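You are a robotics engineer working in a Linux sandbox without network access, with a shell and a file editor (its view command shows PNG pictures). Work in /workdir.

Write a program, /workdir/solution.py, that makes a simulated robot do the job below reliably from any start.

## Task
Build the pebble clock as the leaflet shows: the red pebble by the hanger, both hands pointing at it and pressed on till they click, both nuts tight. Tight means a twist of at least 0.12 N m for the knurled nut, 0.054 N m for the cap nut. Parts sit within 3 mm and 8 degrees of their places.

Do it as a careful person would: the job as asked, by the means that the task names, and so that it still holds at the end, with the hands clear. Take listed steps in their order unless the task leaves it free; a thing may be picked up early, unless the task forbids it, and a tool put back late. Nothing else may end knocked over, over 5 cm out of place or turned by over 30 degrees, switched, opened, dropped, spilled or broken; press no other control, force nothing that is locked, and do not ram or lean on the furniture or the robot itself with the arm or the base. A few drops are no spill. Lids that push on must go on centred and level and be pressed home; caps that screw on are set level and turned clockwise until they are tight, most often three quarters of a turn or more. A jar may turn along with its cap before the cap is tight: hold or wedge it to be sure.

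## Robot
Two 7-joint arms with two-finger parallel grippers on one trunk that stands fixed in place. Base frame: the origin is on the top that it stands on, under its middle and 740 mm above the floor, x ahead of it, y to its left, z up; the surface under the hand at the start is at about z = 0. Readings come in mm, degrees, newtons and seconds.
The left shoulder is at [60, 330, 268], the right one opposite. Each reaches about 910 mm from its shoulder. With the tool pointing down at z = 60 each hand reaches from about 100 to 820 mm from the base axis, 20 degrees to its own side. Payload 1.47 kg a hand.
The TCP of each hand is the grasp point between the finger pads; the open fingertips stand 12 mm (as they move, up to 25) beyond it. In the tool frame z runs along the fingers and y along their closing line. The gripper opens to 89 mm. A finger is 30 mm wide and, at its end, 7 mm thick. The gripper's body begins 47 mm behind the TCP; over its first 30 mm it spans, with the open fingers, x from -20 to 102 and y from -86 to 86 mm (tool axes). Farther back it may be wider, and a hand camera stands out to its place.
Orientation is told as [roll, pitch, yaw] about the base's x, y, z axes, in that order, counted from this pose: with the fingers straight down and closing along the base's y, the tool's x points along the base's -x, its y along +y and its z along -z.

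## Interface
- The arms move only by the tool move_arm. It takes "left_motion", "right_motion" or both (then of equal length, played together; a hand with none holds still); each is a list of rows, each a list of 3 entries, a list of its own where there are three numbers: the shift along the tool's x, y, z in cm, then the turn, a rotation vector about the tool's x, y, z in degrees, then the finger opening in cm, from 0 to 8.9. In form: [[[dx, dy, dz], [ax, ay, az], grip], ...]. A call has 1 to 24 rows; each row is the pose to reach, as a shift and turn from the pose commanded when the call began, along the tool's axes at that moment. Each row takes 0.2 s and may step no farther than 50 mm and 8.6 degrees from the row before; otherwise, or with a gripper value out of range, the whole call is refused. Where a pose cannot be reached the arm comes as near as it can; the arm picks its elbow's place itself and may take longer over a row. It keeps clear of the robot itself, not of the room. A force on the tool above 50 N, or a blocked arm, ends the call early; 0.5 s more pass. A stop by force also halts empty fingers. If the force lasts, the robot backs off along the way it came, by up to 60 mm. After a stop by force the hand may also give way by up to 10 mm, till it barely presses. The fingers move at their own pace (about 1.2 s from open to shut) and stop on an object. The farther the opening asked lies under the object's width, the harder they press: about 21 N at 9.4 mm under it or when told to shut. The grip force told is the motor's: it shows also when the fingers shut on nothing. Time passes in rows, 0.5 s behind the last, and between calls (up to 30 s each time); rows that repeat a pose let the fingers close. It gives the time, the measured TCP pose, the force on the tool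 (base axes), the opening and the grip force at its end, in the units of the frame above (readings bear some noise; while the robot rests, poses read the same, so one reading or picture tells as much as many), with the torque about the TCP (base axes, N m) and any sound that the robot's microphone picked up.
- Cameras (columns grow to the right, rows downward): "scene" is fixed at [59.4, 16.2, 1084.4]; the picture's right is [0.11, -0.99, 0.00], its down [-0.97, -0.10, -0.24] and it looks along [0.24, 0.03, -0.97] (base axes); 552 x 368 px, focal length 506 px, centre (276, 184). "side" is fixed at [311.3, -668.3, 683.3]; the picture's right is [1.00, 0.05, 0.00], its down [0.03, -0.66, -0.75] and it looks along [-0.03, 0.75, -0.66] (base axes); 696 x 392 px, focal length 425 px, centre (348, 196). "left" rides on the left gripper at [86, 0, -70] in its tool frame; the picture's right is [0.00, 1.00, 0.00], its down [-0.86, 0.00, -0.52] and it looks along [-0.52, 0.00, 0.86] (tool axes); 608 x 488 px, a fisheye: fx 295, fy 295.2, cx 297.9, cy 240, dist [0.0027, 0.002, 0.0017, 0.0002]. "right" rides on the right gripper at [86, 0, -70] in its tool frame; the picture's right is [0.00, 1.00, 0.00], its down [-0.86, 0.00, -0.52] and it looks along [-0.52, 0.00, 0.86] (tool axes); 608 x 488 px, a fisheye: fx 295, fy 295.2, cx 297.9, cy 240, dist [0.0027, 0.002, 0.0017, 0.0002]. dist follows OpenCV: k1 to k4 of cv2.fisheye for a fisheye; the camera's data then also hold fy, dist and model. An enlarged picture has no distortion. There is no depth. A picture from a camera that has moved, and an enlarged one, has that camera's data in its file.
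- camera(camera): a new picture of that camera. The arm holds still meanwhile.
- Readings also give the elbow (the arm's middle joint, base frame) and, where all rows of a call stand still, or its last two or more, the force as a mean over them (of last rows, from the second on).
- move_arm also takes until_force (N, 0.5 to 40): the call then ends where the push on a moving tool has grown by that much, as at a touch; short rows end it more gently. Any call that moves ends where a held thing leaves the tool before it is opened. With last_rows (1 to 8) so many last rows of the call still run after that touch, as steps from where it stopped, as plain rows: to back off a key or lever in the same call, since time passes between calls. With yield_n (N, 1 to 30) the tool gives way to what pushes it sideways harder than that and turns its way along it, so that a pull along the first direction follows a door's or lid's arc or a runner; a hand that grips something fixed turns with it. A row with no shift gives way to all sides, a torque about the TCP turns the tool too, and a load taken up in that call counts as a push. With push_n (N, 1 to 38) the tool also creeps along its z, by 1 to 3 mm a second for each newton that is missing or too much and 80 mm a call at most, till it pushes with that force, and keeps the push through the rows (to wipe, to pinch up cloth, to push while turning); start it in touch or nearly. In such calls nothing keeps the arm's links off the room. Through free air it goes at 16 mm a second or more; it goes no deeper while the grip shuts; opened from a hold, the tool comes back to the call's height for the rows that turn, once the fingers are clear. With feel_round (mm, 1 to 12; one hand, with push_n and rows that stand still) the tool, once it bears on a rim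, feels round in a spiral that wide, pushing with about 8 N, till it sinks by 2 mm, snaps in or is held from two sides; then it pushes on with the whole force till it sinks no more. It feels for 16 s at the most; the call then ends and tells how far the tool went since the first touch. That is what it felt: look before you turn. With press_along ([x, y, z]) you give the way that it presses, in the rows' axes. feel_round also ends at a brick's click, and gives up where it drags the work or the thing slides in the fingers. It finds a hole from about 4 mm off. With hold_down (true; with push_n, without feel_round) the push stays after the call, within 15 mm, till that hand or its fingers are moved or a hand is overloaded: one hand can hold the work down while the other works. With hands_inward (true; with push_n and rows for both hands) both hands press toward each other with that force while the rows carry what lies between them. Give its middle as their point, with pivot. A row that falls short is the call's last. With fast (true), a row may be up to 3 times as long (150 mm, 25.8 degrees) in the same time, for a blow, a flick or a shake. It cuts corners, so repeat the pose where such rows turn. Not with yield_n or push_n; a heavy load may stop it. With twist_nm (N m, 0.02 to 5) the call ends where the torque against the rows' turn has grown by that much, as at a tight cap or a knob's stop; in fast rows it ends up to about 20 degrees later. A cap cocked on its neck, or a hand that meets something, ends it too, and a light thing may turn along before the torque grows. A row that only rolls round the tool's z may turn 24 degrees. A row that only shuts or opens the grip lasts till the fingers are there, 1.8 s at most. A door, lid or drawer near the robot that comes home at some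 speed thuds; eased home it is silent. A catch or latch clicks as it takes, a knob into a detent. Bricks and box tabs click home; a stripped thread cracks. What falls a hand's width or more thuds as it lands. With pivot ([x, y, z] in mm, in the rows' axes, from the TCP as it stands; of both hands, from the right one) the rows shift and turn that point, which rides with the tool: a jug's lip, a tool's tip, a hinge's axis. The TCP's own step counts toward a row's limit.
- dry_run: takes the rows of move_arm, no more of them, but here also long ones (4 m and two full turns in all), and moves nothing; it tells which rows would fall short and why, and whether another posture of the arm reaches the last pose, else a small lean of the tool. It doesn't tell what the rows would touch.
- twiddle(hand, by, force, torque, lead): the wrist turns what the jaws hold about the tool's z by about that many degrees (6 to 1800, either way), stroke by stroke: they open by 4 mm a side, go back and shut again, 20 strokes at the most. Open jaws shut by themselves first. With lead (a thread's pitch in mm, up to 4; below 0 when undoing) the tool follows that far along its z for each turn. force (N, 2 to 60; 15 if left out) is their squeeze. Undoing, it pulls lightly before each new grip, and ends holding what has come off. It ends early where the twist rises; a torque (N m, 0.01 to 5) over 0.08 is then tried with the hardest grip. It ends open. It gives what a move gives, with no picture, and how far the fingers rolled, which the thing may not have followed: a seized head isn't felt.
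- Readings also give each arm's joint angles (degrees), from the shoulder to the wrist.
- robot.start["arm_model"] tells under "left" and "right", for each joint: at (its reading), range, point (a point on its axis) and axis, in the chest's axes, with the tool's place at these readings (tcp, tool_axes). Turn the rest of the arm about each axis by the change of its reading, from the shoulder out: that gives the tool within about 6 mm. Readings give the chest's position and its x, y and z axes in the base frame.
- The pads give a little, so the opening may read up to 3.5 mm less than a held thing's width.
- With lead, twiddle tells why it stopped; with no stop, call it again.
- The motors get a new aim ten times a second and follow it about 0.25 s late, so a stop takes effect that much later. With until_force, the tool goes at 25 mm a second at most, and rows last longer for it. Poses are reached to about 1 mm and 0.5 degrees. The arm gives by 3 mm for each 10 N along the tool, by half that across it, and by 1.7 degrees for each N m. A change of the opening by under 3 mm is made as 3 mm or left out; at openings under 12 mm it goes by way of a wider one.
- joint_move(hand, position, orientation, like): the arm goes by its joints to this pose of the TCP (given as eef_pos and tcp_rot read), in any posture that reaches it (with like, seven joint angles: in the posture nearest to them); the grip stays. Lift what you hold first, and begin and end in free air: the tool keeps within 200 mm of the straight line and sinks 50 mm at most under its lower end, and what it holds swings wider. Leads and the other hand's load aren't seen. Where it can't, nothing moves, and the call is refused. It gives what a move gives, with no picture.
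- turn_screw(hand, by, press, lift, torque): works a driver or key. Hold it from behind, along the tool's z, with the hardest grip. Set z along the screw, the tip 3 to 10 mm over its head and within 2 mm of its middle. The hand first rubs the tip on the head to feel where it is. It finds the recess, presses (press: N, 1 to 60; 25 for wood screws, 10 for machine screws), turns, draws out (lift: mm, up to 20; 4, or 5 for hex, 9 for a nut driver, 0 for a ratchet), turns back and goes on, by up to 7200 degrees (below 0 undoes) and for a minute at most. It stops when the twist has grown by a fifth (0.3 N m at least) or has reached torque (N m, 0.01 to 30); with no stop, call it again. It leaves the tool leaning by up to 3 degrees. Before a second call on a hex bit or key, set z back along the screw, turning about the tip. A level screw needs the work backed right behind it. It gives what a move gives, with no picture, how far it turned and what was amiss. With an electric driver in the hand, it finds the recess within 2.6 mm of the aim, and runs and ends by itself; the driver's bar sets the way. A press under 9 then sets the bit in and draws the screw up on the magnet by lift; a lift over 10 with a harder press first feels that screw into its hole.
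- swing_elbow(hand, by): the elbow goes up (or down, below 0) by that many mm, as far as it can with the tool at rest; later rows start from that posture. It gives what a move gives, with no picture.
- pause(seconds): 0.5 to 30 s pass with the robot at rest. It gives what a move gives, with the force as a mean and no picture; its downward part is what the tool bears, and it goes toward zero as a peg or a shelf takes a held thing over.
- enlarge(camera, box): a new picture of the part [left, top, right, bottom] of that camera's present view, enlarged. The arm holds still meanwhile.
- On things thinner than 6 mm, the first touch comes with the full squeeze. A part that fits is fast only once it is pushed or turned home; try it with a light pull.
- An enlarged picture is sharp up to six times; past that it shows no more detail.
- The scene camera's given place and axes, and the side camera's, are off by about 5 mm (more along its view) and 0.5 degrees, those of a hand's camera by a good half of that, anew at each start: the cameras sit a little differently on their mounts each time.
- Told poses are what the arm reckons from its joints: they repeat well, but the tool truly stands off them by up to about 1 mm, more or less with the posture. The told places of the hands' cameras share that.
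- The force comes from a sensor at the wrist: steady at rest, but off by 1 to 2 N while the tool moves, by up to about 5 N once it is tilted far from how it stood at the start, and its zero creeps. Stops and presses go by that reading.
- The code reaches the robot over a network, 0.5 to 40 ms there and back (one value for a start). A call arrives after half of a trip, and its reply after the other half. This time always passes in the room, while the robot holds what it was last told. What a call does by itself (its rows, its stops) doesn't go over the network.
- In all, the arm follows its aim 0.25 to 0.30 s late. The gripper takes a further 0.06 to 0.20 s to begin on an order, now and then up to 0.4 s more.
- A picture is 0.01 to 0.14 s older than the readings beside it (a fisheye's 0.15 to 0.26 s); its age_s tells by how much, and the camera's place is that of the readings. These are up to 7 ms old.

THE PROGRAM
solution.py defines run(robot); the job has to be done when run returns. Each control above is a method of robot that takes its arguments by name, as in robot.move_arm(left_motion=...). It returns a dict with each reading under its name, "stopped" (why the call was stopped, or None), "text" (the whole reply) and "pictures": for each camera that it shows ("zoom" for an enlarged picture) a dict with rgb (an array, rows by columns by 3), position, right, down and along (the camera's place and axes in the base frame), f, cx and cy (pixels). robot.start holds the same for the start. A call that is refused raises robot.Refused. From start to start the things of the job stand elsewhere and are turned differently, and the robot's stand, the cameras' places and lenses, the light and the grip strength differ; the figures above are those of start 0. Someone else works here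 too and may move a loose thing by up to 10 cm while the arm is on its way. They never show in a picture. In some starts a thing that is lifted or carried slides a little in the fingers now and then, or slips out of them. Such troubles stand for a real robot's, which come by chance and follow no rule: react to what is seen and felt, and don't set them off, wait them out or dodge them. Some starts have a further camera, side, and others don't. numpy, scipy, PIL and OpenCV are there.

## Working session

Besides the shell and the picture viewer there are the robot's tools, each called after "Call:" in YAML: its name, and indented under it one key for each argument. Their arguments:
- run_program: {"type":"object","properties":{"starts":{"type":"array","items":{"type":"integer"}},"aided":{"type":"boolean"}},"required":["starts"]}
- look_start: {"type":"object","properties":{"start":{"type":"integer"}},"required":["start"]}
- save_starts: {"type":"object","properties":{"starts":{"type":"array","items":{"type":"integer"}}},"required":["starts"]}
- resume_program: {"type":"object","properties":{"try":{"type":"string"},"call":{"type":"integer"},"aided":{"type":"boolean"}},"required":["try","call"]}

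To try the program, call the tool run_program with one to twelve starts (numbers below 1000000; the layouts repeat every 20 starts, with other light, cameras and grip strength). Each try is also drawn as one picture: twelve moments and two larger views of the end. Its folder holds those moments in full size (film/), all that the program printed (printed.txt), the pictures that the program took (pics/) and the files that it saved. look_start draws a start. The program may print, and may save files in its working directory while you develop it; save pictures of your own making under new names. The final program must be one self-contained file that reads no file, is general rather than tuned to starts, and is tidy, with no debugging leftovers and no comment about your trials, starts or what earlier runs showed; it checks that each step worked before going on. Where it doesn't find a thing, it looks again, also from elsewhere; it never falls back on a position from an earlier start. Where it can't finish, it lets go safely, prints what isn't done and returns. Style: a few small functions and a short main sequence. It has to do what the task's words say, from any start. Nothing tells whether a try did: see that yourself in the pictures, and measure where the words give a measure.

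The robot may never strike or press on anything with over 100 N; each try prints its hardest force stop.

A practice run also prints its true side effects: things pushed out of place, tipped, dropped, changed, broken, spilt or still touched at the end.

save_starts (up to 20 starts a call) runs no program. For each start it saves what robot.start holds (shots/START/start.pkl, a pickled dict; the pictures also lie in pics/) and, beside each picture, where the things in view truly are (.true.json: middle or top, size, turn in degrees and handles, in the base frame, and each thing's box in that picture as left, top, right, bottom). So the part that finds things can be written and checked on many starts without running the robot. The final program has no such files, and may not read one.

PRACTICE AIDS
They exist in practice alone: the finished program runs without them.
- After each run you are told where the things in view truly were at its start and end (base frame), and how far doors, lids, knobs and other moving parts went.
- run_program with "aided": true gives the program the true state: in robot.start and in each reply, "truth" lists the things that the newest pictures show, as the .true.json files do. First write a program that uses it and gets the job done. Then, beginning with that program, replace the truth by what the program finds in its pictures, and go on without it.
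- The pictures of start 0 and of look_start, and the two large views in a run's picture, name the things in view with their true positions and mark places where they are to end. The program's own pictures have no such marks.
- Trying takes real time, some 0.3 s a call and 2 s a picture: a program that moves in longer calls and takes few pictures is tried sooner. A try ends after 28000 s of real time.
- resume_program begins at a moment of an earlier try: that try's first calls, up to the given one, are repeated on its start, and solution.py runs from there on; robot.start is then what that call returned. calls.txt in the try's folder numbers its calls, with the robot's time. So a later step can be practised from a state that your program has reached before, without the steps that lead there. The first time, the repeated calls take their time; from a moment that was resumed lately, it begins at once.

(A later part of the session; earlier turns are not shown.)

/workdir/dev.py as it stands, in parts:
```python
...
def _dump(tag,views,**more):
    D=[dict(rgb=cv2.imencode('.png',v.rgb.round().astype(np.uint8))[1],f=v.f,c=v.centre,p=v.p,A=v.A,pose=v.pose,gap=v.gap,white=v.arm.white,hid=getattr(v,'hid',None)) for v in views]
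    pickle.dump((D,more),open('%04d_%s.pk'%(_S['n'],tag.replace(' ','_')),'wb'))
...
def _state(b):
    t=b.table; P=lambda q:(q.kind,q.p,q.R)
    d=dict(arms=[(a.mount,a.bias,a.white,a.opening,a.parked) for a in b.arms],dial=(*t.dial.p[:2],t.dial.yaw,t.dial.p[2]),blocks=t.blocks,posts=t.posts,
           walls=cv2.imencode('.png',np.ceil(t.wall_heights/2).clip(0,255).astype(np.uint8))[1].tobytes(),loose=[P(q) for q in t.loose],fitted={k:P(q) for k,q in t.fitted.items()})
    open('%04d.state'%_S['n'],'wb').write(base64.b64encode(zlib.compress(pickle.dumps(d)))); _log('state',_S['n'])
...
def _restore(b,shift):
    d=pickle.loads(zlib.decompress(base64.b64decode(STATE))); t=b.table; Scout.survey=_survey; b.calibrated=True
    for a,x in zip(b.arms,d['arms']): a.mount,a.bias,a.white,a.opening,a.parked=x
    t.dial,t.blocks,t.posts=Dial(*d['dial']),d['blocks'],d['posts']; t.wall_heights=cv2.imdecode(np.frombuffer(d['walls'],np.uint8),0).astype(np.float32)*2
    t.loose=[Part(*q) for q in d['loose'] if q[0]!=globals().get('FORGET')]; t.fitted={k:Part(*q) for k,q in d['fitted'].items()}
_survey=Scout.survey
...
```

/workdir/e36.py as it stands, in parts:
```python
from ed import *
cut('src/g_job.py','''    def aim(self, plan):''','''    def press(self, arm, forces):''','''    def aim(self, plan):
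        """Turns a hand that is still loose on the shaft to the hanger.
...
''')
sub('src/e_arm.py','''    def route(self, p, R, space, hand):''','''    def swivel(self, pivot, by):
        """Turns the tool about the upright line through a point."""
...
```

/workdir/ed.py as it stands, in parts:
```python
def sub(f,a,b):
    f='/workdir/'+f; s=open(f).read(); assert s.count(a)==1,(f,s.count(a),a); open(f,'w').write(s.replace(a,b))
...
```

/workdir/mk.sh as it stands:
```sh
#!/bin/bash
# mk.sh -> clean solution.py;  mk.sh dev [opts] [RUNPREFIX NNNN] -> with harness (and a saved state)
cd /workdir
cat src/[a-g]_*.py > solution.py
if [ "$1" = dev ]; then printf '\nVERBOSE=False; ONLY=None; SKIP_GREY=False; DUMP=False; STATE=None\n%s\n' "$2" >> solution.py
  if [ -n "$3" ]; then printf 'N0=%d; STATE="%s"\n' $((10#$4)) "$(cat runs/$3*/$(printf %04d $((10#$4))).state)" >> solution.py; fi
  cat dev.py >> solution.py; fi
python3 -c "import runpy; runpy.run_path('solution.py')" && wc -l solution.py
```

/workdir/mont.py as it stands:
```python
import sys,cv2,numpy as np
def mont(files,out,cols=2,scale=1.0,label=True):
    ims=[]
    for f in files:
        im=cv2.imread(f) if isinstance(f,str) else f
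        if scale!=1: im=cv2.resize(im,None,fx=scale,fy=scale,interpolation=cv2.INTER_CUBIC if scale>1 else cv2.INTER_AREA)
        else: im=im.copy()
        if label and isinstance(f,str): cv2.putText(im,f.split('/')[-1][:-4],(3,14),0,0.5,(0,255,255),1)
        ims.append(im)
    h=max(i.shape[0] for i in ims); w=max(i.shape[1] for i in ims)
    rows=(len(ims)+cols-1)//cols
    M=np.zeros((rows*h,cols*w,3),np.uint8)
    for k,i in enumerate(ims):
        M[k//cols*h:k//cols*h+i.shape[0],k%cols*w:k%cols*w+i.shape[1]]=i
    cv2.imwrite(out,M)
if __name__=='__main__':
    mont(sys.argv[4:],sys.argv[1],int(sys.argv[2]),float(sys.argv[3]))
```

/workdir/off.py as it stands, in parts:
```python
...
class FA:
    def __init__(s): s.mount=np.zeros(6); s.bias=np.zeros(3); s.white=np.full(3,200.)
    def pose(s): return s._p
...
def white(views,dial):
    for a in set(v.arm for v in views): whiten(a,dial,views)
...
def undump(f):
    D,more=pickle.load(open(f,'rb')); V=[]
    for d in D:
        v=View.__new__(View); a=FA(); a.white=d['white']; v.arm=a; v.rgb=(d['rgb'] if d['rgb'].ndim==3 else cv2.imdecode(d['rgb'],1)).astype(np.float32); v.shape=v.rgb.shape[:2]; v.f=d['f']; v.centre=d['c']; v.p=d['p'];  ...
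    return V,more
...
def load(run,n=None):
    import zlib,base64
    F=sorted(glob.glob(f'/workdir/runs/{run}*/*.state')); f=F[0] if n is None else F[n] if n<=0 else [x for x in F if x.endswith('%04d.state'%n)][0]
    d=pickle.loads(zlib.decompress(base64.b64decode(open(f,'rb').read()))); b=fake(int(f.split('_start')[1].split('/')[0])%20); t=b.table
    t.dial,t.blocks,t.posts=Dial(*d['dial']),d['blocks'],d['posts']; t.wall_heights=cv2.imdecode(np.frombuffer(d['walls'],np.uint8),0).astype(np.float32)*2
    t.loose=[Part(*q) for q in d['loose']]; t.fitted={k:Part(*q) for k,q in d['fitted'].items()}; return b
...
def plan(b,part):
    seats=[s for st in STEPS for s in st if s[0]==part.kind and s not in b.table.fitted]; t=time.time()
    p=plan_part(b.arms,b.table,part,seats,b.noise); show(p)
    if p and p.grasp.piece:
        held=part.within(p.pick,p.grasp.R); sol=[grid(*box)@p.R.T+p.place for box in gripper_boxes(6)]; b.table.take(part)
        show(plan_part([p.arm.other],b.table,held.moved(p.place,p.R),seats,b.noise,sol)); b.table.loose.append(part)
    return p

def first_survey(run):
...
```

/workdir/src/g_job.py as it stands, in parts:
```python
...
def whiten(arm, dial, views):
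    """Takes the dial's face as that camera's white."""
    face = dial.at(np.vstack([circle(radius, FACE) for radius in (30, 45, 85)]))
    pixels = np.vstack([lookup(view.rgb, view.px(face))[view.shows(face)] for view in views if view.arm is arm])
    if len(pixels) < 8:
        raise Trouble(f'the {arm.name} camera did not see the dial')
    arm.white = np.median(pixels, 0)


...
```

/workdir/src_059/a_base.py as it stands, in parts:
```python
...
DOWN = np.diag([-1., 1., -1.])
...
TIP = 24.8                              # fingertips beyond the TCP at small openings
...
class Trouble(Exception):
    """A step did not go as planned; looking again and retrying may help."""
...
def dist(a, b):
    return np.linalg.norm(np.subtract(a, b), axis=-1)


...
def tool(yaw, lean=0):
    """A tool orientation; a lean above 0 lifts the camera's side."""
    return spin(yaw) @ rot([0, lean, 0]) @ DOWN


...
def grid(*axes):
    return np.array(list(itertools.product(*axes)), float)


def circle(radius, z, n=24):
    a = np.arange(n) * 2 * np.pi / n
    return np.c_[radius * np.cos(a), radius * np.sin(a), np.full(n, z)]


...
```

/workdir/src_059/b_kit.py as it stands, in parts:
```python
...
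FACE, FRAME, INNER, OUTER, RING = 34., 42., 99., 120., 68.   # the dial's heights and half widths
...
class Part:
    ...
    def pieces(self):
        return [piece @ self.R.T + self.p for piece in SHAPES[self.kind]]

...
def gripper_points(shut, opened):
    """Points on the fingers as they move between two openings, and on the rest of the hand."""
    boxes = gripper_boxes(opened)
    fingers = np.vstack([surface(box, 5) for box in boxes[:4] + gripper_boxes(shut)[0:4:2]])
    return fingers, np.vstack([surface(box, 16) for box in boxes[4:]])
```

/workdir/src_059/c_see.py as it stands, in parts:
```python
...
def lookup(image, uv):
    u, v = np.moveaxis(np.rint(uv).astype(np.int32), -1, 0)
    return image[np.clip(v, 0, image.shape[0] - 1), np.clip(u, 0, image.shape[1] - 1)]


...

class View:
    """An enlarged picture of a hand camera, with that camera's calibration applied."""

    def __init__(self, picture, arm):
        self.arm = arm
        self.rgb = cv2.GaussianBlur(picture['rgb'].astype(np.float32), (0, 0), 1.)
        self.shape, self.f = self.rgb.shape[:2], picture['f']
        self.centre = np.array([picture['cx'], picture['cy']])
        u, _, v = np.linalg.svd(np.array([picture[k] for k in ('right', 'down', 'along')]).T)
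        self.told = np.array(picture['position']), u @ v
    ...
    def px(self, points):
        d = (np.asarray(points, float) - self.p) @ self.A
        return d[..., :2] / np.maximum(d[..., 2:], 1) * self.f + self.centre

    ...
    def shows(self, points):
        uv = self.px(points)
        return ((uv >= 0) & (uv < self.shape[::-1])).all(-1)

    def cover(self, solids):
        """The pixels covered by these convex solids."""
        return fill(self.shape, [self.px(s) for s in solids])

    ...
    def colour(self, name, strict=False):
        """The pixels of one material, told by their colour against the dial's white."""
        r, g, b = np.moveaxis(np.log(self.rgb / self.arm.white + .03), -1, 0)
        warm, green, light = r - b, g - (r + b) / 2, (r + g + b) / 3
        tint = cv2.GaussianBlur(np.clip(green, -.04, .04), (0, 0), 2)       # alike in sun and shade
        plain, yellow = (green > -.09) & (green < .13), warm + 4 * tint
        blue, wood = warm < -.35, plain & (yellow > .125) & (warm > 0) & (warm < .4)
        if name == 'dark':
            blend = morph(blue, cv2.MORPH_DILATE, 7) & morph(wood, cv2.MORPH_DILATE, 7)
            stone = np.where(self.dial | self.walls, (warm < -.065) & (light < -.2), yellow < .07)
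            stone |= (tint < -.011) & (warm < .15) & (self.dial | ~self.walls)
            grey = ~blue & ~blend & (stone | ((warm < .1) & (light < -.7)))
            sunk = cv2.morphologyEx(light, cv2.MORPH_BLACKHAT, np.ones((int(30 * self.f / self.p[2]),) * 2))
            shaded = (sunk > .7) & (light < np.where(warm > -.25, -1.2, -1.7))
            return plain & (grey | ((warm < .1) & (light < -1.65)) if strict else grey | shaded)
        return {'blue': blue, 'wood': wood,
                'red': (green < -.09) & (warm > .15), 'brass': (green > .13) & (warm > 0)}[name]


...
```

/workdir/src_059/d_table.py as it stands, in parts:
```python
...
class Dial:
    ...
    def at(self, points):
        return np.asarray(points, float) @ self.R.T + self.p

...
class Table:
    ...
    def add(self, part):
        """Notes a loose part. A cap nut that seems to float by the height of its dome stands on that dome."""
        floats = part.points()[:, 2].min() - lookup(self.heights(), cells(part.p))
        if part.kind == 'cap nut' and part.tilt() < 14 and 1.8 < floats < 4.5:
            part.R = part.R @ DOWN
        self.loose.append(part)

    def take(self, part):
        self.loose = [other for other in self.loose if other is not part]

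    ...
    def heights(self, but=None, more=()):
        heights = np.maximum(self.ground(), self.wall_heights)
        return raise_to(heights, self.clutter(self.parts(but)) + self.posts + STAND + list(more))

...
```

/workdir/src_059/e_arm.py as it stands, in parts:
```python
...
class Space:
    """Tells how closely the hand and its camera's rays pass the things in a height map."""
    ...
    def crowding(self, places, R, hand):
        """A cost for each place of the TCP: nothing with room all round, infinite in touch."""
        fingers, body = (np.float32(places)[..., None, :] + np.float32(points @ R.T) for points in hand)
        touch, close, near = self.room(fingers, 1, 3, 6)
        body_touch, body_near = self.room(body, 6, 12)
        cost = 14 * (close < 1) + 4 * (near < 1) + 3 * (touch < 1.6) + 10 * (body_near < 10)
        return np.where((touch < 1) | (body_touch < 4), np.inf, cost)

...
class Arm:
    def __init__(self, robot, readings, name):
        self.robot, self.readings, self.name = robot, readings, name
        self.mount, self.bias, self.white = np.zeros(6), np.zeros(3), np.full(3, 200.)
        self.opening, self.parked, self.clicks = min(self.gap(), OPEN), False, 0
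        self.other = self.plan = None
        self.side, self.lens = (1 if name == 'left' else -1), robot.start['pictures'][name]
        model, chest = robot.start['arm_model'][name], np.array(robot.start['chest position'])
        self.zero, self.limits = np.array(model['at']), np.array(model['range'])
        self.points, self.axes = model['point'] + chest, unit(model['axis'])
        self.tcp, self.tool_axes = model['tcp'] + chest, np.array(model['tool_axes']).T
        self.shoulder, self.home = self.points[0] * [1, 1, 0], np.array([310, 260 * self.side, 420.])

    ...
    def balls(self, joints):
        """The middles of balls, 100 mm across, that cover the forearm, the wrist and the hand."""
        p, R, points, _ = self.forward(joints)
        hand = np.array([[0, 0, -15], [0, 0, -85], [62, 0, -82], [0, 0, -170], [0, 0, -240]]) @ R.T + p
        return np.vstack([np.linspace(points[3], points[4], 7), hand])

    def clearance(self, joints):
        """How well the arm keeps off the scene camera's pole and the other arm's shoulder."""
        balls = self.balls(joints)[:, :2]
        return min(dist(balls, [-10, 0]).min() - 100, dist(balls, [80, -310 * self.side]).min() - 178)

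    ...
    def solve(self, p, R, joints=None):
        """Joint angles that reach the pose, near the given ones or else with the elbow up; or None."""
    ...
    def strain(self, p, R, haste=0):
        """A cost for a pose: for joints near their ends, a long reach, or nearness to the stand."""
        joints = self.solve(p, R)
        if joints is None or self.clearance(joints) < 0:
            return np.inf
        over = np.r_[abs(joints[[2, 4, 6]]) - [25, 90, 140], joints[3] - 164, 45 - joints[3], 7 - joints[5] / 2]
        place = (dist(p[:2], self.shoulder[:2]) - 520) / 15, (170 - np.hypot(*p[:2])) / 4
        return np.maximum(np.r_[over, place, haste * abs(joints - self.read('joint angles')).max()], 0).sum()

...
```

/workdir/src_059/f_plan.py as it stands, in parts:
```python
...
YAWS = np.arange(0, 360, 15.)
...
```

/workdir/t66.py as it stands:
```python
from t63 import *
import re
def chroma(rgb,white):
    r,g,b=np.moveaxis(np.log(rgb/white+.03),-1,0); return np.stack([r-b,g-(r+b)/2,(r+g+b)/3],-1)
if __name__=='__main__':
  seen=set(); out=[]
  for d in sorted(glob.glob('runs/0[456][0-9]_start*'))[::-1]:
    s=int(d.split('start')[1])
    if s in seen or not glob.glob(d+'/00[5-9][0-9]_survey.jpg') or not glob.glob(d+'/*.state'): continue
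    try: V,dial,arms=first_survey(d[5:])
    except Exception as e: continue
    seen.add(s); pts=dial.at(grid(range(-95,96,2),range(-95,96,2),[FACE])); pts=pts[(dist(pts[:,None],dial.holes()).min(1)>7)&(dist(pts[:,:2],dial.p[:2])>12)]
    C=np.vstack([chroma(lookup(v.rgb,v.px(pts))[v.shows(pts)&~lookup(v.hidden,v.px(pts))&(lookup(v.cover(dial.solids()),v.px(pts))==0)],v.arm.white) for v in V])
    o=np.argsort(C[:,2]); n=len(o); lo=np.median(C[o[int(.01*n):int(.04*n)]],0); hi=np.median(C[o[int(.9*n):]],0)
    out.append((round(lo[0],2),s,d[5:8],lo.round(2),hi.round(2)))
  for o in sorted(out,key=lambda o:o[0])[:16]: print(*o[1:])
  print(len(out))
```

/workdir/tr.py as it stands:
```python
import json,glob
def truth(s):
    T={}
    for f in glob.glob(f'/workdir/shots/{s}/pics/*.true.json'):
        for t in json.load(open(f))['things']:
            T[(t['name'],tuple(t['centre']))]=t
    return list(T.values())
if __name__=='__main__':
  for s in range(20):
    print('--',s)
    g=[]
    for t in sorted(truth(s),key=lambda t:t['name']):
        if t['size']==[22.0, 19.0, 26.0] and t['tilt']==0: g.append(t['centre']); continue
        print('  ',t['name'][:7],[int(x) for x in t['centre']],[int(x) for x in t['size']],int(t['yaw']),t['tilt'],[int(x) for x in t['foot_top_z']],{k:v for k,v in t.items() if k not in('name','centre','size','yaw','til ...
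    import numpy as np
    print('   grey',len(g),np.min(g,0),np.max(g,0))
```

```bash
cd /workdir; cat > ed1.py <<'E'
from ed import *
sub('c_see','''class View:
''','''def tones(rgb, white):
    """How warm, how green and how light each pixel is."""
    r, g, b = np.moveaxis(np.log(rgb / white + .03), -1, 0)
    return r - b, g - (r + b) / 2, (r + g + b) / 3


class View:
''')
sub('c_see','''        r, g, b = np.moveaxis(np.log(self.rgb / self.arm.white + .03), -1, 0)
        warm, green, light = r - b, g - (r + b) / 2, (r + g + b) / 3
''','''        warm, green, light = tones(self.rgb, self.arm.white)
''')
sub('c_see','(warm < -.065) & (light < -.2)','(warm < self.arm.cold) & (light < -.2)')
sub('c_see','((warm < .1) & (light < -.7)))','((warm < .1) & (light < -.7 - 20 * np.maximum(tint + .011, 0))))')
sub('e_arm','self.mount, self.bias, self.white = np.zeros(6), np.zeros(3), np.full(3, 200.)','self.mount, self.bias, self.white, self.cold = np.zeros(6), np.zeros(3), np.full(3, 200.), 0')
sub('g_job','''    """Takes the dial's face as that camera's white."""
    face = dial.at(np.vstack([circle(radius, FACE) for radius in (30, 45, 85)]))
    pixels = np.vstack([lookup(view.rgb, view.px(face))[view.shows(face)] for view in views if view.arm is arm])
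    if len(pixels) < 8:
        raise Trouble(f'the {arm.name} camera did not see the dial')
    arm.white = np.median(pixels, 0)
''','''    """Takes the dial's face as that camera's white, and notes how cold a tone shade can give it."""
    face = dial.at(grid((-92, 92), (-92, 92), [FACE]))
    pixels = np.vstack([view.rgb[view.cover([face]) & ~view.hidden] for view in views if view.arm is arm])
    if len(pixels) < 2000:
        raise Trouble(f'the {arm.name} camera did not see the dial')
    arm.white = np.median(pixels, 0)
    warm, _, light = tones(pixels, arm.white)
    arm.cold = np.clip(np.percentile(warm[light > -1.1], 2) - .01, -.2, -.065)
''')
E
cat ed.py; python3 ed1.py
sed -i 's/s.white=np.full(3,200.)$/s.white=np.full(3,200.); s.cold=-.065/' off.py
cat > t71.py <<'E'
from t66 import *
seen=set(); out=[]
for d in sorted(glob.glob('runs/0[456][0-9]_start*'))[::-1]:
    s=int(d.split('start')[1])
    if s in seen or not glob.glob(d+'/00[5-9][0-9]_survey.jpg') or not glob.glob(d+'/*.state'): continue
    try: V,dial,arms=first_survey(d[5:])
    except Exception as e: continue
    seen.add(s); row=[]
    for a in arms:
        a.name='x'; w=a.white.copy(); n=sum((v.cover([dial.at(grid((-92,92),(-92,92),[FACE]))])&~v.hidden).sum() for v in V if v.arm is a); whiten(a,dial,V); row.append((round(a.cold,3),np.round(tones(a.white,w),2).tolist(),n//1000))
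    out.append((min(row[0][0],row[1][0]),s,row))
for o in sorted(out)[:22]: print(o[1],*[(float(a),b,int(c)) for a,b,c in o[2]])
print(len(out), min(r[2] for o in out for r in o[2]), max(abs(r[1][0]) for o in out for r in o[2]), min(r[1][2] for o in out for r in o[2]))
E
python3 t71.py
```

```text
def sub(f,a,b):
    f='/workdir/'+f; s=open(f).read(); assert s.count(a)==1,(f,s.count(a),a); open(f,'w').write(s.replace(a,b))
def cut(f,a,b,new):
    f='/workdir/'+f; s=open(f).read(); assert s.count(a)==1,(f,s.count(a),a); i=s.index(a); j=s.index(b,i) if b else len(s); open(f,'w').write(s[:i]+new+s[j:])Traceback (most recent call last):
  File "/workdir/ed1.py", line 2, in <module>
    sub('c_see','''class View:
    ~~~^^^^^^^^^^^^^^^^^^^^^^^
    ''','''def tones(rgb, white):
    ^^^^^^^^^^^^^^^^^^^^^^^^^^^^^
    ...<5 lines>...
    class View:
    ^^^^^^^^^^^
    ''')
    ^^^^
  File "/workdir/ed.py", line 2, in sub
    f='/workdir/'+f; s=open(f).read(); assert s.count(a)==1,(f,s.count(a),a); open(f,'w').write(s.replace(a,b))
                       ~~~~^^^
FileNotFoundError: [Errno 2] No such file or directory: '/workdir/c_see'
Traceback (most recent call last):
  File "/workdir/t71.py", line 10, in <module>
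    a.name='x'; w=a.white.copy(); n=sum((v.cover([dial.at(grid((-92,92),(-92,92),[FACE]))])&~v.hidden).sum() for v in V if v.arm is a); whiten(a,dial,V); row.append((round(a.cold,3),np.round(tones(a.white,w),2).tolist(),n//1000))
                                                                                                                                                                                               ^^^^^
NameError: name 'tones' is not defined. Did you mean: 'None'?
```

```bash
cd /workdir; sed -i -E "s/sub\('([a-g]_[a-z]+)'/sub('src\/\1.py'/" ed1.py; python3 ed1.py && python3 t71.py
```

```text
84 (-0.17599999904632568, [0.009999999776482582, -0.0, -0.0], 120) (-0.17399999499320984, [-0.019999999552965164, -0.009999999776482582, -0.03999999910593033], 72)
110 (-0.14100000262260437, [-0.0, -0.0, -0.0], 106) (-0.11500000208616257, [0.019999999552965164, -0.0, 0.03999999910593033], 84)
82 (-0.10700000077486038, [-0.0, -0.0, 0.009999999776482582], 80) (-0.06499999761581421, [-0.009999999776482582, -0.0, -0.019999999552965164], 84)
79 (-0.09099999815225601, [-0.009999999776482582, 0.0, -0.019999999552965164], 140) (-0.10599999874830246, [-0.0, 0.0, 0.019999999552965164], 44)
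81 (-0.09399999678134918, [0.0, -0.0, 0.019999999552965164], 108) (-0.06499999761581421, [-0.0, 0.0, 0.029999999329447746], 58)
46 (-0.09200000017881393, [0.05000000074505806, 0.009999999776482582, -0.05000000074505806], 105) (-0.06499999761581421, [-0.0, -0.0, 0.029999999329447746], 89)
39 (-0.06499999761581421, [-0.03999999910593033, 0.0, -0.009999999776482582], 136) (-0.0860000029206276, [0.0, 0.0, 0.07999999821186066], 43)
0 (-0.06499999761581421, [0.0, -0.0, 0.009999999776482582], 119) (-0.07000000029802322, [-0.0, -0.0, 0.029999999329447746], 75)
47 (-0.06499999761581421, [0.019999999552965164, 0.0, 0.05000000074505806], 83) (-0.06700000166893005, [0.0, -0.0, 0.019999999552965164], 106)
1 (-0.06499999761581421, [0.0, -0.0, 0.029999999329447746], 118) (-0.06499999761581421, [-0.0, 0.0, 0.029999999329447746], 54)
2 (-0.06499999761581421, [-0.0, -0.0, 0.029999999329447746], 80) (-0.06499999761581421, [0.0, -0.0, 0.029999999329447746], 84)
5 (-0.06499999761581421, [0.0, 0.0, 0.07999999821186066], 102) (-0.06499999761581421, [-0.0, 0.0, 0.009999999776482582], 82)
7 (-0.06499999761581421, [0.0, -0.0, 0.009999999776482582], 85) (-0.06499999761581421, [0.0, 0.0, 0.019999999552965164], 107)
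8 (-0.06499999761581421, [0.009999999776482582, 0.0, 0.03999999910593033], 97) (-0.06499999761581421, [-0.0, -0.0, 0.05000000074505806], 80)
10 (-0.06499999761581421, [0.0, -0.0, -0.009999999776482582], 107) (-0.06499999761581421, [-0.0, 0.0, 0.019999999552965164], 86)
13 (-0.06499999761581421, [-0.0, -0.0, -0.0], 107) (-0.06499999761581421, [0.0, -0.0, 0.03999999910593033], 85)
23 (-0.06499999761581421, [0.009999999776482582, 0.0, 0.029999999329447746], 116) (-0.06499999761581421, [-0.0, 0.0, 0.029999999329447746], 75)
25 (-0.06499999761581421, [0.0, 0.0, 0.009999999776482582], 111) (-0.06499999761581421, [-0.0, -0.0, 0.029999999329447746], 81)
29 (-0.06499999761581421, [0.0, 0.0, 0.019999999552965164], 102) (-0.06499999761581421, [-0.0, -0.0, 0.029999999329447746], 87)
30 (-0.06499999761581421, [0.0, 0.0, 0.0], 103) (-0.06499999761581421, [-0.0, -0.0, 0.009999999776482582], 85)
32 (-0.06499999761581421, [-0.0, -0.0, 0.009999999776482582], 105) (-0.06499999761581421, [-0.009999999776482582, -0.0, 0.0], 88)
34 (-0.06499999761581421, [0.0, 0.0, 0.019999999552965164], 94) (-0.06499999761581421, [0.0, -0.0, 0.12999999523162842], 92)
71 43 0.05000000074505806 -0.05000000074505806
```

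```bash
cd /workdir; cat > ed1.py <<'E'
from ed import *
sub('src/g_job.py','''    face = dial.at(grid((-92, 92), (-92, 92), [FACE]))
    pixels = np.vstack([view.rgb[view.cover([face]) & ~view.hidden] for view in views if view.arm is arm])
    if len(pixels) < 2000:
''','''    face = dial.at(np.vstack([circle(radius, FACE, 240) for radius in (30, 45, 88)]))
    pixels = np.vstack([lookup(view.rgb, view.px(face))[view.shows(face) & ~lookup(view.hidden, view.px(face))]
                        for view in views if view.arm is arm])
    if len(pixels) < 80:
''')
E
python3 ed1.py; sed -i 's/print(o\[1\],\*\[(float(a),b,int(c)) for a,b,c in o\[2\]\])/print(o[1],*["%.3f (%.2f %.2f)"%(a,b[0],b[2]) for a,b,c in o[2]])/; s/\[:22\]/[:12]/; s/min(r\[1\]\[2\] for/max(abs(r[1][2]) for/' t71.py; python3 t71.py
```

```text
84 -0.172 (0.00 0.04) -0.183 (-0.01 0.02)
110 -0.147 (0.00 0.03) -0.117 (0.03 0.06)
79 -0.098 (-0.00 0.03) -0.103 (-0.00 0.03)
82 -0.092 (0.00 0.03) -0.065 (-0.00 0.03)
81 -0.090 (-0.00 0.03) -0.065 (-0.00 0.03)
39 -0.087 (-0.00 0.03) -0.065 (0.00 0.03)
0 -0.065 (0.00 0.03) -0.065 (-0.00 0.03)
1 -0.065 (0.00 0.03) -0.065 (0.00 0.03)
2 -0.065 (-0.00 0.03) -0.065 (0.00 0.03)
5 -0.065 (-0.00 0.07) -0.065 (-0.01 0.02)
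7 -0.065 (0.00 0.03) -0.065 (0.00 0.03)
8 -0.065 (0.00 0.04) -0.065 (0.00 0.03)
71 43 0.029999999329447746 0.10999999940395355
```

```bash
cd /workdir; python3 - <<'E'
from ed import *
sub('dev.py','(a.mount,a.bias,a.white,a.opening,a.parked) for','(a.mount,a.bias,a.white,a.opening,a.parked,a.cold) for')
sub('dev.py','a.mount,a.bias,a.white,a.opening,a.parked=x','a.mount,a.bias,a.white,a.opening,a.parked,a.cold=(*x,-.065)[:6]')
sub('dev.py','white=v.arm.white,hid','white=v.arm.white,cold=v.arm.cold,hid')
sub('off.py',"a.white=d['white']; v.arm=a;","a.white=d['white']; a.cold=d.get('cold',-.065); v.arm=a;")
E
grep -n "PLAN\|Looking\|While\|route" runs/060_start83/log.txt | tail -42 | cut -c1-250
```

```text
26: 439   390 PLAN knurle [280.7, -226.4, 18.2] t0 h116 l yaw -236 lean 0 roll -0 off 0.0 depth 2.0 w 20.1 hold 2.0 -> [0.0, 0.0] [327.0, 69.0, 61.0] yaw -236 tip 0 t0 short 0.0 cost [34.3] 3.2s
48: 599   626 PLAN red pe [340.9, -222.9, 28.9] t0 h-157 r yaw -144 lean 0 roll 0 off 0.0 depth 7.2 w 24.1 hold 5.8 -> [68.0, -0.0] [395.0, 64.0, 61.0] yaw -159 tip 0 t0 short 0.0 cost [9.7] 3.0s
55:Looking again: dropped on purpose
59: 682   720 PLAN red pe [342.3, -105.1, 11.3] t65 h5 r yaw -160 lean -10 roll 0 off -10.7 depth 4.3 w 27.2 hold 2.9 -> [68.0, -0.0] [389.0, 74.0, 68.0] yaw -213 tip 55 t0 short 4.8 cost [56.1] 3.9s
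79: 725   770 PLAN black  [417.7, -111.0, 18.7] t0 h42 r yaw -164 lean 0 roll 0 off 0.0 depth 7.2 w 23.0 hold 6.8 -> [0.0, -68.0] [322.0, 2.0, 61.0] yaw -179 tip 0 t0 short 0.0 cost [6.1] 6.9s
86:Looking again: dropped on purpose
91: 852   908 PLAN black  [290.0, -112.6, 12.0] t60 h-103 r yaw -103 lean 10 roll 0 off 9.0 depth 5.4 w 25.2 hold 3.4 -> [0.0, -68.0] [327.0, -6.0, 64.0] yaw -238 tip 50 t0 short 1.2 cost [51.4] 10.4s
109: 895   952 PLAN black  [336.5, -283.0, 28.9] t0 h9 r yaw -199 lean 0 roll 0 off -0.0 depth 7.2 w 23.0 hold 7.2 -> [-68.0, -0.0] [258.0, 76.0, 61.0] yaw -199 tip 0 t0 short 0.0 cost [11.2] 7.8s
125: 933   990 PLAN black  [480.8, -230.1, 19.1] t0 h42 r yaw -178 lean 0 roll 0 off 0.0 depth 7.2 w 23.5 hold 5.9 -> [-0.0, 68.0] [331.0, 138.0, 61.0] yaw -103 tip 0 t0 short 0.0 cost [12.1] 6.0s
126: 933   990    route r [260.0, 75.0, 99.0] [481.0, -229.0, 99.0] [[272.0, -9.0, 99.0], [438.0, -237.0, 99.0]]
131: 944  1010    route r [480.0, -230.0, 111.0] [331.0, 138.0, 112.0] [[438.0, -237.0, 120.0], [326.0, 38.0, 120.0]]
147: 978  1041 PLAN grey p [264.4, 254.1, 29.2] t0 h43 r yaw -196 lean 0 roll 0 off 0.0 depth 7.2 w 22.0 hold 4.0 -> [34.0, -59.0] [356.0, 7.0, 61.0] yaw -181 tip 0 t0 short 0.0 cost [19.2] 3.4s
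154:Looking again: dropped on purpose
155: 995  1067    route r [264.0, 239.0, 125.0] [260.0, -560.0, 300.0] [[276.0, 114.0, 125.0], [272.0, -485.0, 300.0]]
158:1091  1157    route l [202.0, 362.0, 114.0] [201.0, 247.0, 164.0] [[229.0, 336.0, 114.0], [228.0, 250.0, 164.0]]
161:1114  1164 PLAN grey p [184.9, 331.5, 8.0] t126 h33 l yaw 14 lean 30 roll 24 off -26.9 depth 2.5 w 6.0 hold 4.3 -> None [301.0, 49.0, 168.0] yaw -120 tip 89 t11 short 0.0 cost [inf, 42.8, inf] 12.1s
165:Looking again: the part slipped out of the fingers
168:1203  1273    route l [183.0, 388.0, 115.0] [233.0, 316.0, 146.0] [[215.0, 356.0, 115.0], [252.0, 302.0, 146.0]]
171:1221  1282 PLAN grey p [164.8, 300.6, 8.8] t102 h31 l yaw 31 lean 38 roll 0 off -12.5 depth 6.3 w 21.4 hold 3.6 -> None [505.0, 395.0, 31.0] yaw -254 tip 46 t110 short 0.0 cost [inf, inf, inf, 120.3] 9.3s
176:Looking again: the fingers met something beside the grey pebble
178:Looking again: the left arm did not get where it should
180:Looking again: the left arm did not get where it should
185:1294  1359 PLAN grey p [164.8, 300.2, 8.6] t102 h31 l yaw -179 lean -28 roll 0 off 12.5 depth 5.4 w 22.0 hold 2.7 -> None [518.0, 463.0, 33.0] yaw -179 tip 28 t102 short 0.0 cost [inf, inf, inf, 94.8] 7.0s
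186:1295  1359    route l [232.0, 402.0, 157.0] [163.0, 298.0, 103.0] [[251.0, 366.0, 175.0], [200.0, 289.0, 175.0]]
195:Looking again: the fingers met something beside the grey pebble
200:1367  1434 PLAN grey p [164.8, 300.3, 8.6] t102 h31 l yaw -179 lean -28 roll 0 off 12.5 depth 5.4 w 21.9 hold 2.7 -> None [508.0, 455.0, 29.0] yaw -149 tip 10 t69 short 1.2 cost [inf, inf, inf, 114.5] 7.9s
201:1367  1434    route l [232.0, 402.0, 157.0] [163.0, 298.0, 103.0] [[251.0, 366.0, 175.0], [200.0, 289.0, 175.0]]
210:Looking again: the fingers met something beside the grey pebble
213:1427  1510    route l [165.0, 539.0, 114.0] [329.0, 539.0, 157.0] [[201.0, 469.0, 114.0], [324.0, 469.0, 157.0]]
219:1467  1544 PLAN grey p [164.7, 300.4, 8.9] t104 h34 l yaw -176 lean -28 roll 0 off 10.7 depth 3.2 w 22.0 hold 0.6 -> None [520.0, 463.0, 34.0] yaw -206 tip 28 t104 short 0.0 cost [inf, inf, inf, 109.6] 7.2s
227:Looking again: it found no way there; nothing moved
```

```bash
cd /workdir; sed -n '161,200p;219,230p' runs/060_start83/log.txt | cut -c1-260 | grep -v "state\|locate"; python3 - <<'E'
import pickle
s=pickle.load(open('shots/3/start.pkl','rb'))
E
```

```text
1114  1164 PLAN grey p [184.9, 331.5, 8.0] t126 h33 l yaw 14 lean 30 roll 24 off -26.9 depth 2.5 w 6.0 hold 4.3 -> None [301.0, 49.0, 168.0] yaw -120 tip 89 t11 short 0.0 cost [inf, 42.8, inf] 12.1s
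1120  1178  inspect #613 grey p [184.9, 331.5, 8.0] t126 h33 n 73 sc 0.84 fill 0.83 OK ('d', [-0.2, -0.4, -0.0], [0.0, -0.0, -1.0]) | true d[-0.3, -0.4, -0.6] t126 y-68.0
1124  1187    #618 l 3 {'until_force': 4} [175.0, 314.5, 38.7] [27.0, 28.0, 27.0] F [-0.1, 0.3, -0.2] g15.2/0 
1125  1189    #619 l 1 {} [175.3, 314.4, 38.3] [27.0, 28.0, 27.0] F [-0.3, 0.4, -0.2] g5.5/26 
Looking again: the part slipped out of the fingers
1160  1231 strays 4 loose 10 fitted 5
1203  1273    route l [183.0, 388.0, 115.0] [233.0, 316.0, 146.0] [[215.0, 356.0, 115.0], [252.0, 302.0, 146.0]]
1221  1282 PLAN grey p [164.8, 300.6, 8.8] t102 h31 l yaw 31 lean 38 roll 0 off -12.5 depth 6.3 w 21.4 hold 3.6 -> None [505.0, 395.0, 31.0] yaw -254 tip 46 t110 short 0.0 cost [inf, inf, inf, 120.3] 9.3s
1228  1299    #679 l 8 {} [166.6, 300.2, 108.8] [-0.0, 38.0, 31.0] F [-0.5, -0.1, -0.2] g29.7/0  left hand out of reach, approached as far as the arm can: row 6 (row 6
1229  1299  inspect #680 grey p [164.8, 300.6, 8.8] t102 h31 n 78 sc 0.85 fill 0.93 OK ('d', [0.4, -0.2, 0.0], [-0.0, -0.0, 0.0]) | true d[0.3, 0.4, 0.0] t102 y-70.0
1230  1300    #681 l 3 {} [166.9, 300.3, 107.9] [-0.0, 38.0, 31.0] F [-0.2, 0.1, -0.5] g29.7/0  left hand out of reach, approached as far as the arm can: row 1 (row 1
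1230  1301    #682 l 3 {'until_force': 4} [166.9, 300.4, 108.0] [-0.0, 38.0, 31.0] F [-0.4, 0.0, -0.5] g29.7/0  left hand out of reach, approached as far as the arm can: row 1 (row 1
Looking again: the fingers met something beside the grey pebble
1232  1303    #683 l 7 {} [167.1, 301.1, 217.7] [-0.0, 37.0, 31.0] F [-0.8, -0.4, -0.4] g88.8/0   STOP5 the arm was blocked (arm near the robot's body)
Looking again: the left arm did not get where it should
1234  1304    #684 l 5 {} [167.2, 301.1, 231.4] [-0.0, 37.0, 31.0] F [-0.3, 0.0, -0.6] g88.8/0  left hand out of reach, approached as far as the arm can: row 1 (row 1 
Looking again: the left arm did not get where it should
1236  1307    #685 l 4 {} [167.4, 301.1, 320.5] [-0.0, 37.0, 31.0] F [-0.5, -0.1, -0.7] g88.8/0  
1267  1339 strays 3 loose 10 fitted 5
1294  1359 PLAN grey p [164.8, 300.2, 8.6] t102 h31 l yaw -179 lean -28 roll 0 off 12.5 depth 5.4 w 22.0 hold 2.7 -> None [518.0, 463.0, 33.0] yaw -179 tip 28 t102 short 0.0 cost [inf, inf, inf, 94.8] 7.0s
1295  1359    route l [232.0, 402.0, 157.0] [163.0, 298.0, 103.0] [[251.0, 366.0, 175.0], [200.0, 289.0, 175.0]]
1298  1369    #723 l 4 {} [251.8, 366.4, 175.1] [0.0, -20.0, -50.0] F [0.2, 0.3, -0.6] g30.4/0  
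1300  1372    #725 l 5 {} [162.1, 298.3, 109.4] [0.0, -28.0, -180.0] F [-0.2, 0.2, -0.2] g30.4/0  left hand out of reach, approached as far as the arm can: row 3 (row 3 
1302  1372  inspect #726 grey p [164.8, 300.2, 8.6] t102 h31 n 82 sc 0.87 fill 0.99 OK ('d', [-0.2, 0.1, 0.0], [0.0, -0.0, 1.0]) | true d[-0.3, 0.3, -0.1] t102 y-70.0
1302  1373    #727 l 3 {} [162.4, 298.2, 109.7] [0.0, -28.0, -180.0] F [-0.2, 0.4, -0.5] g30.4/0  left hand out of reach, approached as far as the arm can: row 1 (row 1 
1302  1374    #728 l 3 {} [162.4, 298.2, 109.7] [0.0, -28.0, -180.0] F [-0.3, 0.3, -0.3] g30.4/0  left hand out of reach, approached as far as the arm can: row 1 (row 1 
1303  1375    #729 l 3 {} [162.4, 298.2, 109.7] [0.0, -28.0, -180.0] F [-0.3, 0.3, -0.4] g30.4/0  left hand out of reach, approached as far as the arm can: row 1 (row 1 
1303  1376    #730 l 3 {} [162.4, 298.2, 109.7] [0.0, -28.0, -180.0] F [-0.3, 0.3, -0.4] g30.4/0  left hand out of reach, approached as far as the arm can: row 1 (row 1 
1304  1376    #731 l 3 {'until_force': 4} [162.4, 298.2, 109.7] [0.0, -28.0, -180.0] F [-0.2, 0.3, -0.3] g30.4/0  left hand out of reach, approached as far as the arm can: row 1 (row 1 
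Looking again: the fingers met something beside the grey pebble
1306  1379    #732 l 3 {} [162.4, 298.2, 109.6] [0.0, -28.0, -180.0] F [-0.2, 0.2, -0.5] g88.8/0  
1336  1414 strays 2 loose 10 fitted 5
1367  1434 PLAN grey p [164.8, 300.3, 8.6] t102 h31 l yaw -179 lean -28 roll 0 off 12.5 depth 5.4 w 21.9 hold 2.7 -> None [508.0, 455.0, 29.0] yaw -149 tip 10 t69 short 1.2 cost [inf, inf, inf, 114.5] 7.9s
1467  1544 PLAN grey p [164.7, 300.4, 8.9] t104 h34 l yaw -176 lean -28 roll 0 off 10.7 depth 3.2 w 22.0 hold 0.6 -> None [520.0, 463.0, 34.0] yaw -206 tip 28 t104 short 0.0 cost [inf, inf, inf, 109.6] 7.2s
1471  1555    #833 l 3 {} [203.6, 366.6, 156.5] [0.0, -20.0, -120.0] F [-0.4, -0.1, -0.8] g30.8/0  
1471  1555    half 2 l [-29.0, -52.0, -1.0, 168.0, 9.0, 82.0, 28.0] [-11.0, -47.0, -1.0, 170.0, 7.0, 79.0, 18.0] [191.0, 327.0, 128.0]
1472  1556    half 2 l [-11.0, -47.0, -1.0, 170.0, 7.0, 79.0, 18.0] [7.0, -41.0, -1.0, 172.0, 5.0, 77.0, 8.0] [166.0, 299.0, 103.0]
1472  1556    half 1 l [-11.0, -47.0, -1.0, 170.0, 7.0, 79.0, 18.0] [-2.0, -44.0, -1.0, 171.0, 6.0, 78.0, 13.0] [180.0, 311.0, 115.0]
1473  1557    half 1 l [-2.0, -44.0, -0.0, 171.0, 6.0, 78.0, 13.0] [7.0, -41.0, -1.0, 172.0, 5.0, 77.0, 8.0] [166.0, 299.0, 103.0]
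1473  1557    half 0 l [-2.0, -44.0, -0.0, 171.0, 6.0, 78.0, 13.0] [2.0, -43.0, -1.0, 172.0, 5.0, 77.0, 11.0] [173.0, 304.0, 109.0]
1473  1558    half 0 l [2.0, -43.0, -0.0, 172.0, 5.0, 77.0, 11.0] [7.0, -41.0, -1.0, 172.0, 5.0, 77.0, 8.0] [166.0, 299.0, 103.0]
Looking again: it found no way there; nothing moved
Not done: grey pebble, grey pebble, grey pebble, grey pebble, grey pebble, grey pebble, grey pebble, grey pebble, hour hand, minute hand, cap nut
1475  1561 end
```

```bash
cd /workdir; sed -n '175,177p;196,199p' runs/060_start83/log.txt | cut -c1-420 >/dev/null; grep "#679\|#725" runs/060_start83/log.txt | cut -c100-420; cat > t72.py <<'E'
from off import *
b=load('060_start83',-1); L,Rr=b.arms
def P(a,p,r):
    R=Rotation.from_euler('xyz',r,degrees=True).as_matrix()@DOWN; q=a.solve(np.array(p,float),R); print(p,r,q.round(),dist(p[:2],a.shoulder[:2]).round(), (dist(a.balls(q)[:,:2],a.shoulder[:2])).round())
P(L,[175,314.5,38.7],[27,28,27]);P(L,[175,314.5,100],[27,28,27]);P(Rr,[44,-205,31],[0,-28,-116]);P(Rr,[44,-205,105],[0,-28,-116])
P(L,[166.6,300.2,108.8],[0,38,31]);P(L,[162.4,298.2,109.7],[0,-28,-180]);P(L,[162.4,298.2,30],[0,-28,-180]);P(L,[173,304,109],[0,-28,-180])
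E
python3 t72.py
```

```text
ft hand out of reach, approached as far as the arm can: row 6 (row 6
eft hand out of reach, approached as far as the arm can: row 3 (row 3 
[175, 314.5, 38.7] [27, 28, 27] [  14.   -9.    0.  167.   -4.   61. -142.] 116.0 [  4.  38.  71. 105. 139. 173. 207. 125. 168. 128. 220. 262.]
[175, 314.5, 100] [27, 28, 27] [  14.  -24.    0.  164.   -3.   77. -143.] 116.0 [ 69.  23.  23.  69. 115. 161. 207. 125. 168. 128. 220. 263.]
[44, -205, 31] [0, -28, -116] [ 84. -20.  -1. 175.  11.  52.  11.] 126.0 [ 50.  15.  21.  57.  93. 129. 165. 132. 161. 210. 198. 229.]
[44, -205, 105] [0, -28, -116] [ 83. -39.  -1. 171.   8.  75.  14.] 126.0 [142.  91.  40.  11.  62. 113. 164. 132. 161. 210. 198. 229.]
[166.6, 300.2, 108.8] [0, 38, 31] [  -9.  -32.   -2.  169.   12.   80. -166.] 111.0 [111.  62.  14.  35.  84. 132. 181. 117. 151. 112. 198. 238.]
[162.4, 298.2, 109.7] [0, -28, -180] [  9. -43.  -1. 172.   4.  79.   7.] 107.0 [162. 109.  57.   4.  48. 101. 153. 114. 146. 198. 185. 217.]
[162.4, 298.2, 30] [0, -28, -180] [ 10. -23.  -1. 177.   5.  53.   5.] 107.0 [ 64.  28.   8.  45.  81. 117. 154. 114. 146. 199. 185. 218.]
[173, 304, 109] [0, -28, -180] [  7. -40.  -0. 170.   3.  77.   5.] 116.0 [147.  95.  44.   8.  60. 111. 163. 123. 155. 208. 195. 227.]
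```

```bash
cd /workdir; python3 - <<'E'
from ed import *
sub('src/e_arm.py','''        joints = self.solve(p, R)
        if joints is None or self.clearance(joints) < 0:
''','''        joints, reach = self.solve(p, R), dist(p[:2], self.shoulder[:2])
        if joints is None or self.clearance(joints) < 0 or reach < 116:
''')
sub('src/e_arm.py','place = (dist(p[:2], self.shoulder[:2]) - 520) / 15,','place = (reach - 520) / 15,')
E
cat > t72.py <<'E'
from off import *
b=load('060_start83',-1); q=min(b.table.loose,key=lambda q:dist(q.p,[165,300,9])); print(q.p)
plan(b,q)
E
python3 t72.py; ls runs/060_start83/*.state | tail -4;  ls runs/060_start84/*.state | head -30 | tr '\n' ' '
```

```text
[164.70758004 300.37861984   8.89633307]
  none [inf, inf, inf, inf]
runs/060_start83/0676.state
runs/060_start83/0722.state
runs/060_start83/0769.state
runs/060_start83/0832.state
runs/060_start84/0406.state runs/060_start84/0447.state runs/060_start84/0620.state runs/060_start84/0758.state runs/060_start84/0967.state runs/060_start84/1010.state runs/060_start84/1141.state runs/060_start84/1197.state runs/060_start84/1251.state runs/060_start84/1294.state runs/060_start84/1318.state runs/060_start84/1503.state runs/060_start84/1834.state runs/060_start84/2199.state runs/060_start84/2626.state runs/060_start84/2913.state runs/060_start84/3245.state 
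```

```bash
cd /workdir; ./mk.sh dev "STOP=5" 060_start83 0676
```

```text
1845 solution.py
```

Call:
resume_program:
  try: "060_start83"
  call: 676
  aided: true

```text
start 83: the program ran to its end; ended at 1783 s after 276 calls; force stops 0; side effects: none; picture: runs/061_start83/film.png
truly, at the start (base frame, mm): clock dial middle [341.0, 68.0, 33.0], turned -95.0 degrees; pegged pebble middle [341.0, -222.0, 24.0], turned -157.0 degrees; pegged pebble middle [264.0, 366.0, 23.0], turned 85.0 degrees; pegged pebble middle [264.0, 310.0, 23.0], turned -155.0 degrees; pegged pebble middle [336.0, -282.0, 24.0], turned 10.0 degrees; pegged pebble middle [264.0, 254.0, 23.0], turned 43.0 degrees; pegged pebble middle [320.0, 366.0, 23.0], turned -129.0 degrees; pegged pebble middle [418.0, -111.0, 14.0], turned 42.0 degrees; pegged pebble middle [320.0, 310.0, 23.0], turned -136.0 degrees; pegged pebble middle [320.0, 254.0, 23.0], turned 129.0 degrees; pegged pebble middle [481.0, -230.0, 14.0], turned 42.0 degrees; pegged pebble middle [376.0, 366.0, 23.0], turned 177.0 degrees; pegged pebble middle [376.0, 310.0, 23.0], turned -177.0 degrees; knurled nut middle [281.0, -226.0, 18.0], turned 86.0 degrees; hour hand middle [227.0, -155.0, 13.0], turned -60.0 degrees; minute hand middle [244.0, -332.0, 13.0], turned -96.0 degrees
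truly, at the end (base frame, mm): clock dial middle [341.0, 69.0, 33.0], turned -94.0 degrees; pegged pebble middle [394.0, 64.0, 38.0], turned -117.0 degrees; pegged pebble middle [264.0, 366.0, 23.0], turned 85.0 degrees; pegged pebble middle [265.0, 311.0, 23.0], turned -158.0 degrees; pegged pebble middle [259.0, 75.0, 38.0], turned 9.0 degrees; pegged pebble middle [160.0, 297.0, 10.0], turned -70.0 degrees; pegged pebble middle [320.0, 366.0, 23.0], turned -129.0 degrees; pegged pebble middle [321.0, 1.0, 38.0], turned 75.0 degrees; pegged pebble middle [320.0, 310.0, 23.0], turned -136.0 degrees; pegged pebble middle [320.0, 254.0, 23.0], turned 129.0 degrees; pegged pebble middle [332.0, 137.0, 38.0], turned 114.0 degrees; pegged pebble middle [376.0, 366.0, 23.0], turned 177.0 degrees; pegged pebble middle [376.0, 310.0, 23.0], turned -177.0 degrees; knurled nut middle [327.0, 70.0, 38.0], turned 87.0 degrees; hour hand middle [227.0, -155.0, 13.0], turned -60.0 degrees; minute hand middle [244.0, -332.0, 13.0], turned -96.0 degrees
a part is out of reach x5
1179  1782 end
```

```bash
cd /workdir; grep -n "PLAN\|Looking\|locate\|until" runs/061_start83/log.txt | head -12 | cut -c1-220; cat > t72.py <<'E'
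from off import *
b=load('060_start83',-1); part=min(b.table.loose,key=lambda q:dist(q.p,[165,300,9])); b.table.take(part)
space, hand = Space(b.table.heights()), gripper_points(0,0); arm=b.arms[0]
p=np.r_[part.p[:2], part.pieces()[0][:, 2].max() + 6]
for lean,aside in [(0, aside) for aside in (0, -12, 12, -18, 18, -21, 21)] + [(20, -14), (-20, 14), (-35, 14)]:
    o=[]
    for yaw in YAWS:
        R=tool(yaw,lean); tcp=p-R@[aside,0,TIP]; c=space.crowding(tcp,R,hand); s=arm.strain(tcp,R)
        if dist(tcp[:2],arm.shoulder[:2])>116: o.append((int(yaw),float(c),round(s)if s<1e9 else s))
    print(lean,aside,o)
E
python3 t72.py | cut -c1-250
```

```text
2: 725     0 PLAN none grey p [164.8, 300.6, 8.8] t102 h31 [inf, inf, inf, inf]
3:Looking again: a part is out of reach
5: 786  1358 locate dark [223.0, 609.0, 9.0] 5 l [('bla', 0.0, 0.07), ('gre', 0.0, 0.07), ('hou', 0.0, 0.14)] -> None  31s
6: 818  1395 locate dark [355.0, 518.0, 9.0] 5 l [('bla', 0.0, 0.04), ('gre', 0.0, 0.04), ('hou', 0.0, 0.07)] -> None  31s
7: 849  1431 locate dark [387.0, 518.0, 9.0] 5 l [('bla', 0.0, 0.03), ('gre', 0.0, 0.03), ('hou', 0.47, 0.09)] -> None  31s
9: 866  1450 locate dark [165.0, 298.0, 9.0] 3 l [('bla', 0.62, 0.4), ('gre', 0.79, 0.63), ('hou', 0.0, 0.44)] -> grey p [164.6, 300.5, 8.8] t104 h33 | true d[-0.1, 0.3, 0.2] t102 y-70.0 16s
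11: 873  1450 PLAN none grey p [164.6, 300.5, 8.8] t104 h33 [inf, inf, inf, inf]
12:Looking again: a part is out of reach
16: 939  1531 locate dark [227.0, 602.0, 9.0] 5 l [('bla', 0.0, 0.07), ('gre', 0.0, 0.06), ('hou', 0.0, 0.12)] -> None  33s
17: 956  1549 locate dark [164.0, 299.0, 9.0] 3 l [('bla', 0.63, 0.45), ('gre', 0.83, 0.67), ('hou', 0.0, 0.42)] -> grey p [164.7, 300.4, 8.6] t103 h30 | true d[-0.2, 0.5, -0.1] t102 y-70.0 17s
19: 963  1549 PLAN none grey p [164.7, 300.4, 8.6] t103 h30 [inf, inf, inf, inf]
20:Looking again: a part is out of reach
0 0 []
0 -12 [(120, inf, inf), (135, inf, inf), (150, inf, inf), (165, inf, inf), (180, inf, inf), (195, inf, inf), (210, inf, inf)]
0 12 [(0, inf, inf), (15, inf, inf), (30, inf, inf), (300, inf, inf), (315, inf, inf), (330, inf, inf), (345, inf, inf)]
0 -18 [(105, inf, inf), (120, inf, inf), (135, inf, inf), (150, inf, inf), (165, 10.0, inf), (180, inf, inf), (195, inf, inf), (210, inf, inf), (225, inf, inf)]
0 18 [(0, inf, inf), (15, inf, inf), (30, inf, inf), (45, inf, inf), (285, inf, inf), (300, inf, inf), (315, inf, inf), (330, inf, inf), (345, inf, inf)]
0 -21 [(90, inf, inf), (105, inf, inf), (120, inf, inf), (135, inf, inf), (150, 10.0, inf), (165, 10.0, inf), (180, inf, inf), (195, inf, inf), (210, inf, inf), (225, inf, inf)]
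0 21 [(0, inf, inf), (15, inf, inf), (30, inf, inf), (45, inf, inf), (270, inf, inf), (285, inf, inf), (300, inf, inf), (315, inf, inf), (330, inf, inf), (345, inf, inf)]
20 -14 []
-20 14 []
-35 14 []
```

```bash
cd /workdir; cp -r src src_061; ./mk.sh dev "DUMP=True"
```

```text
1844 solution.py
```

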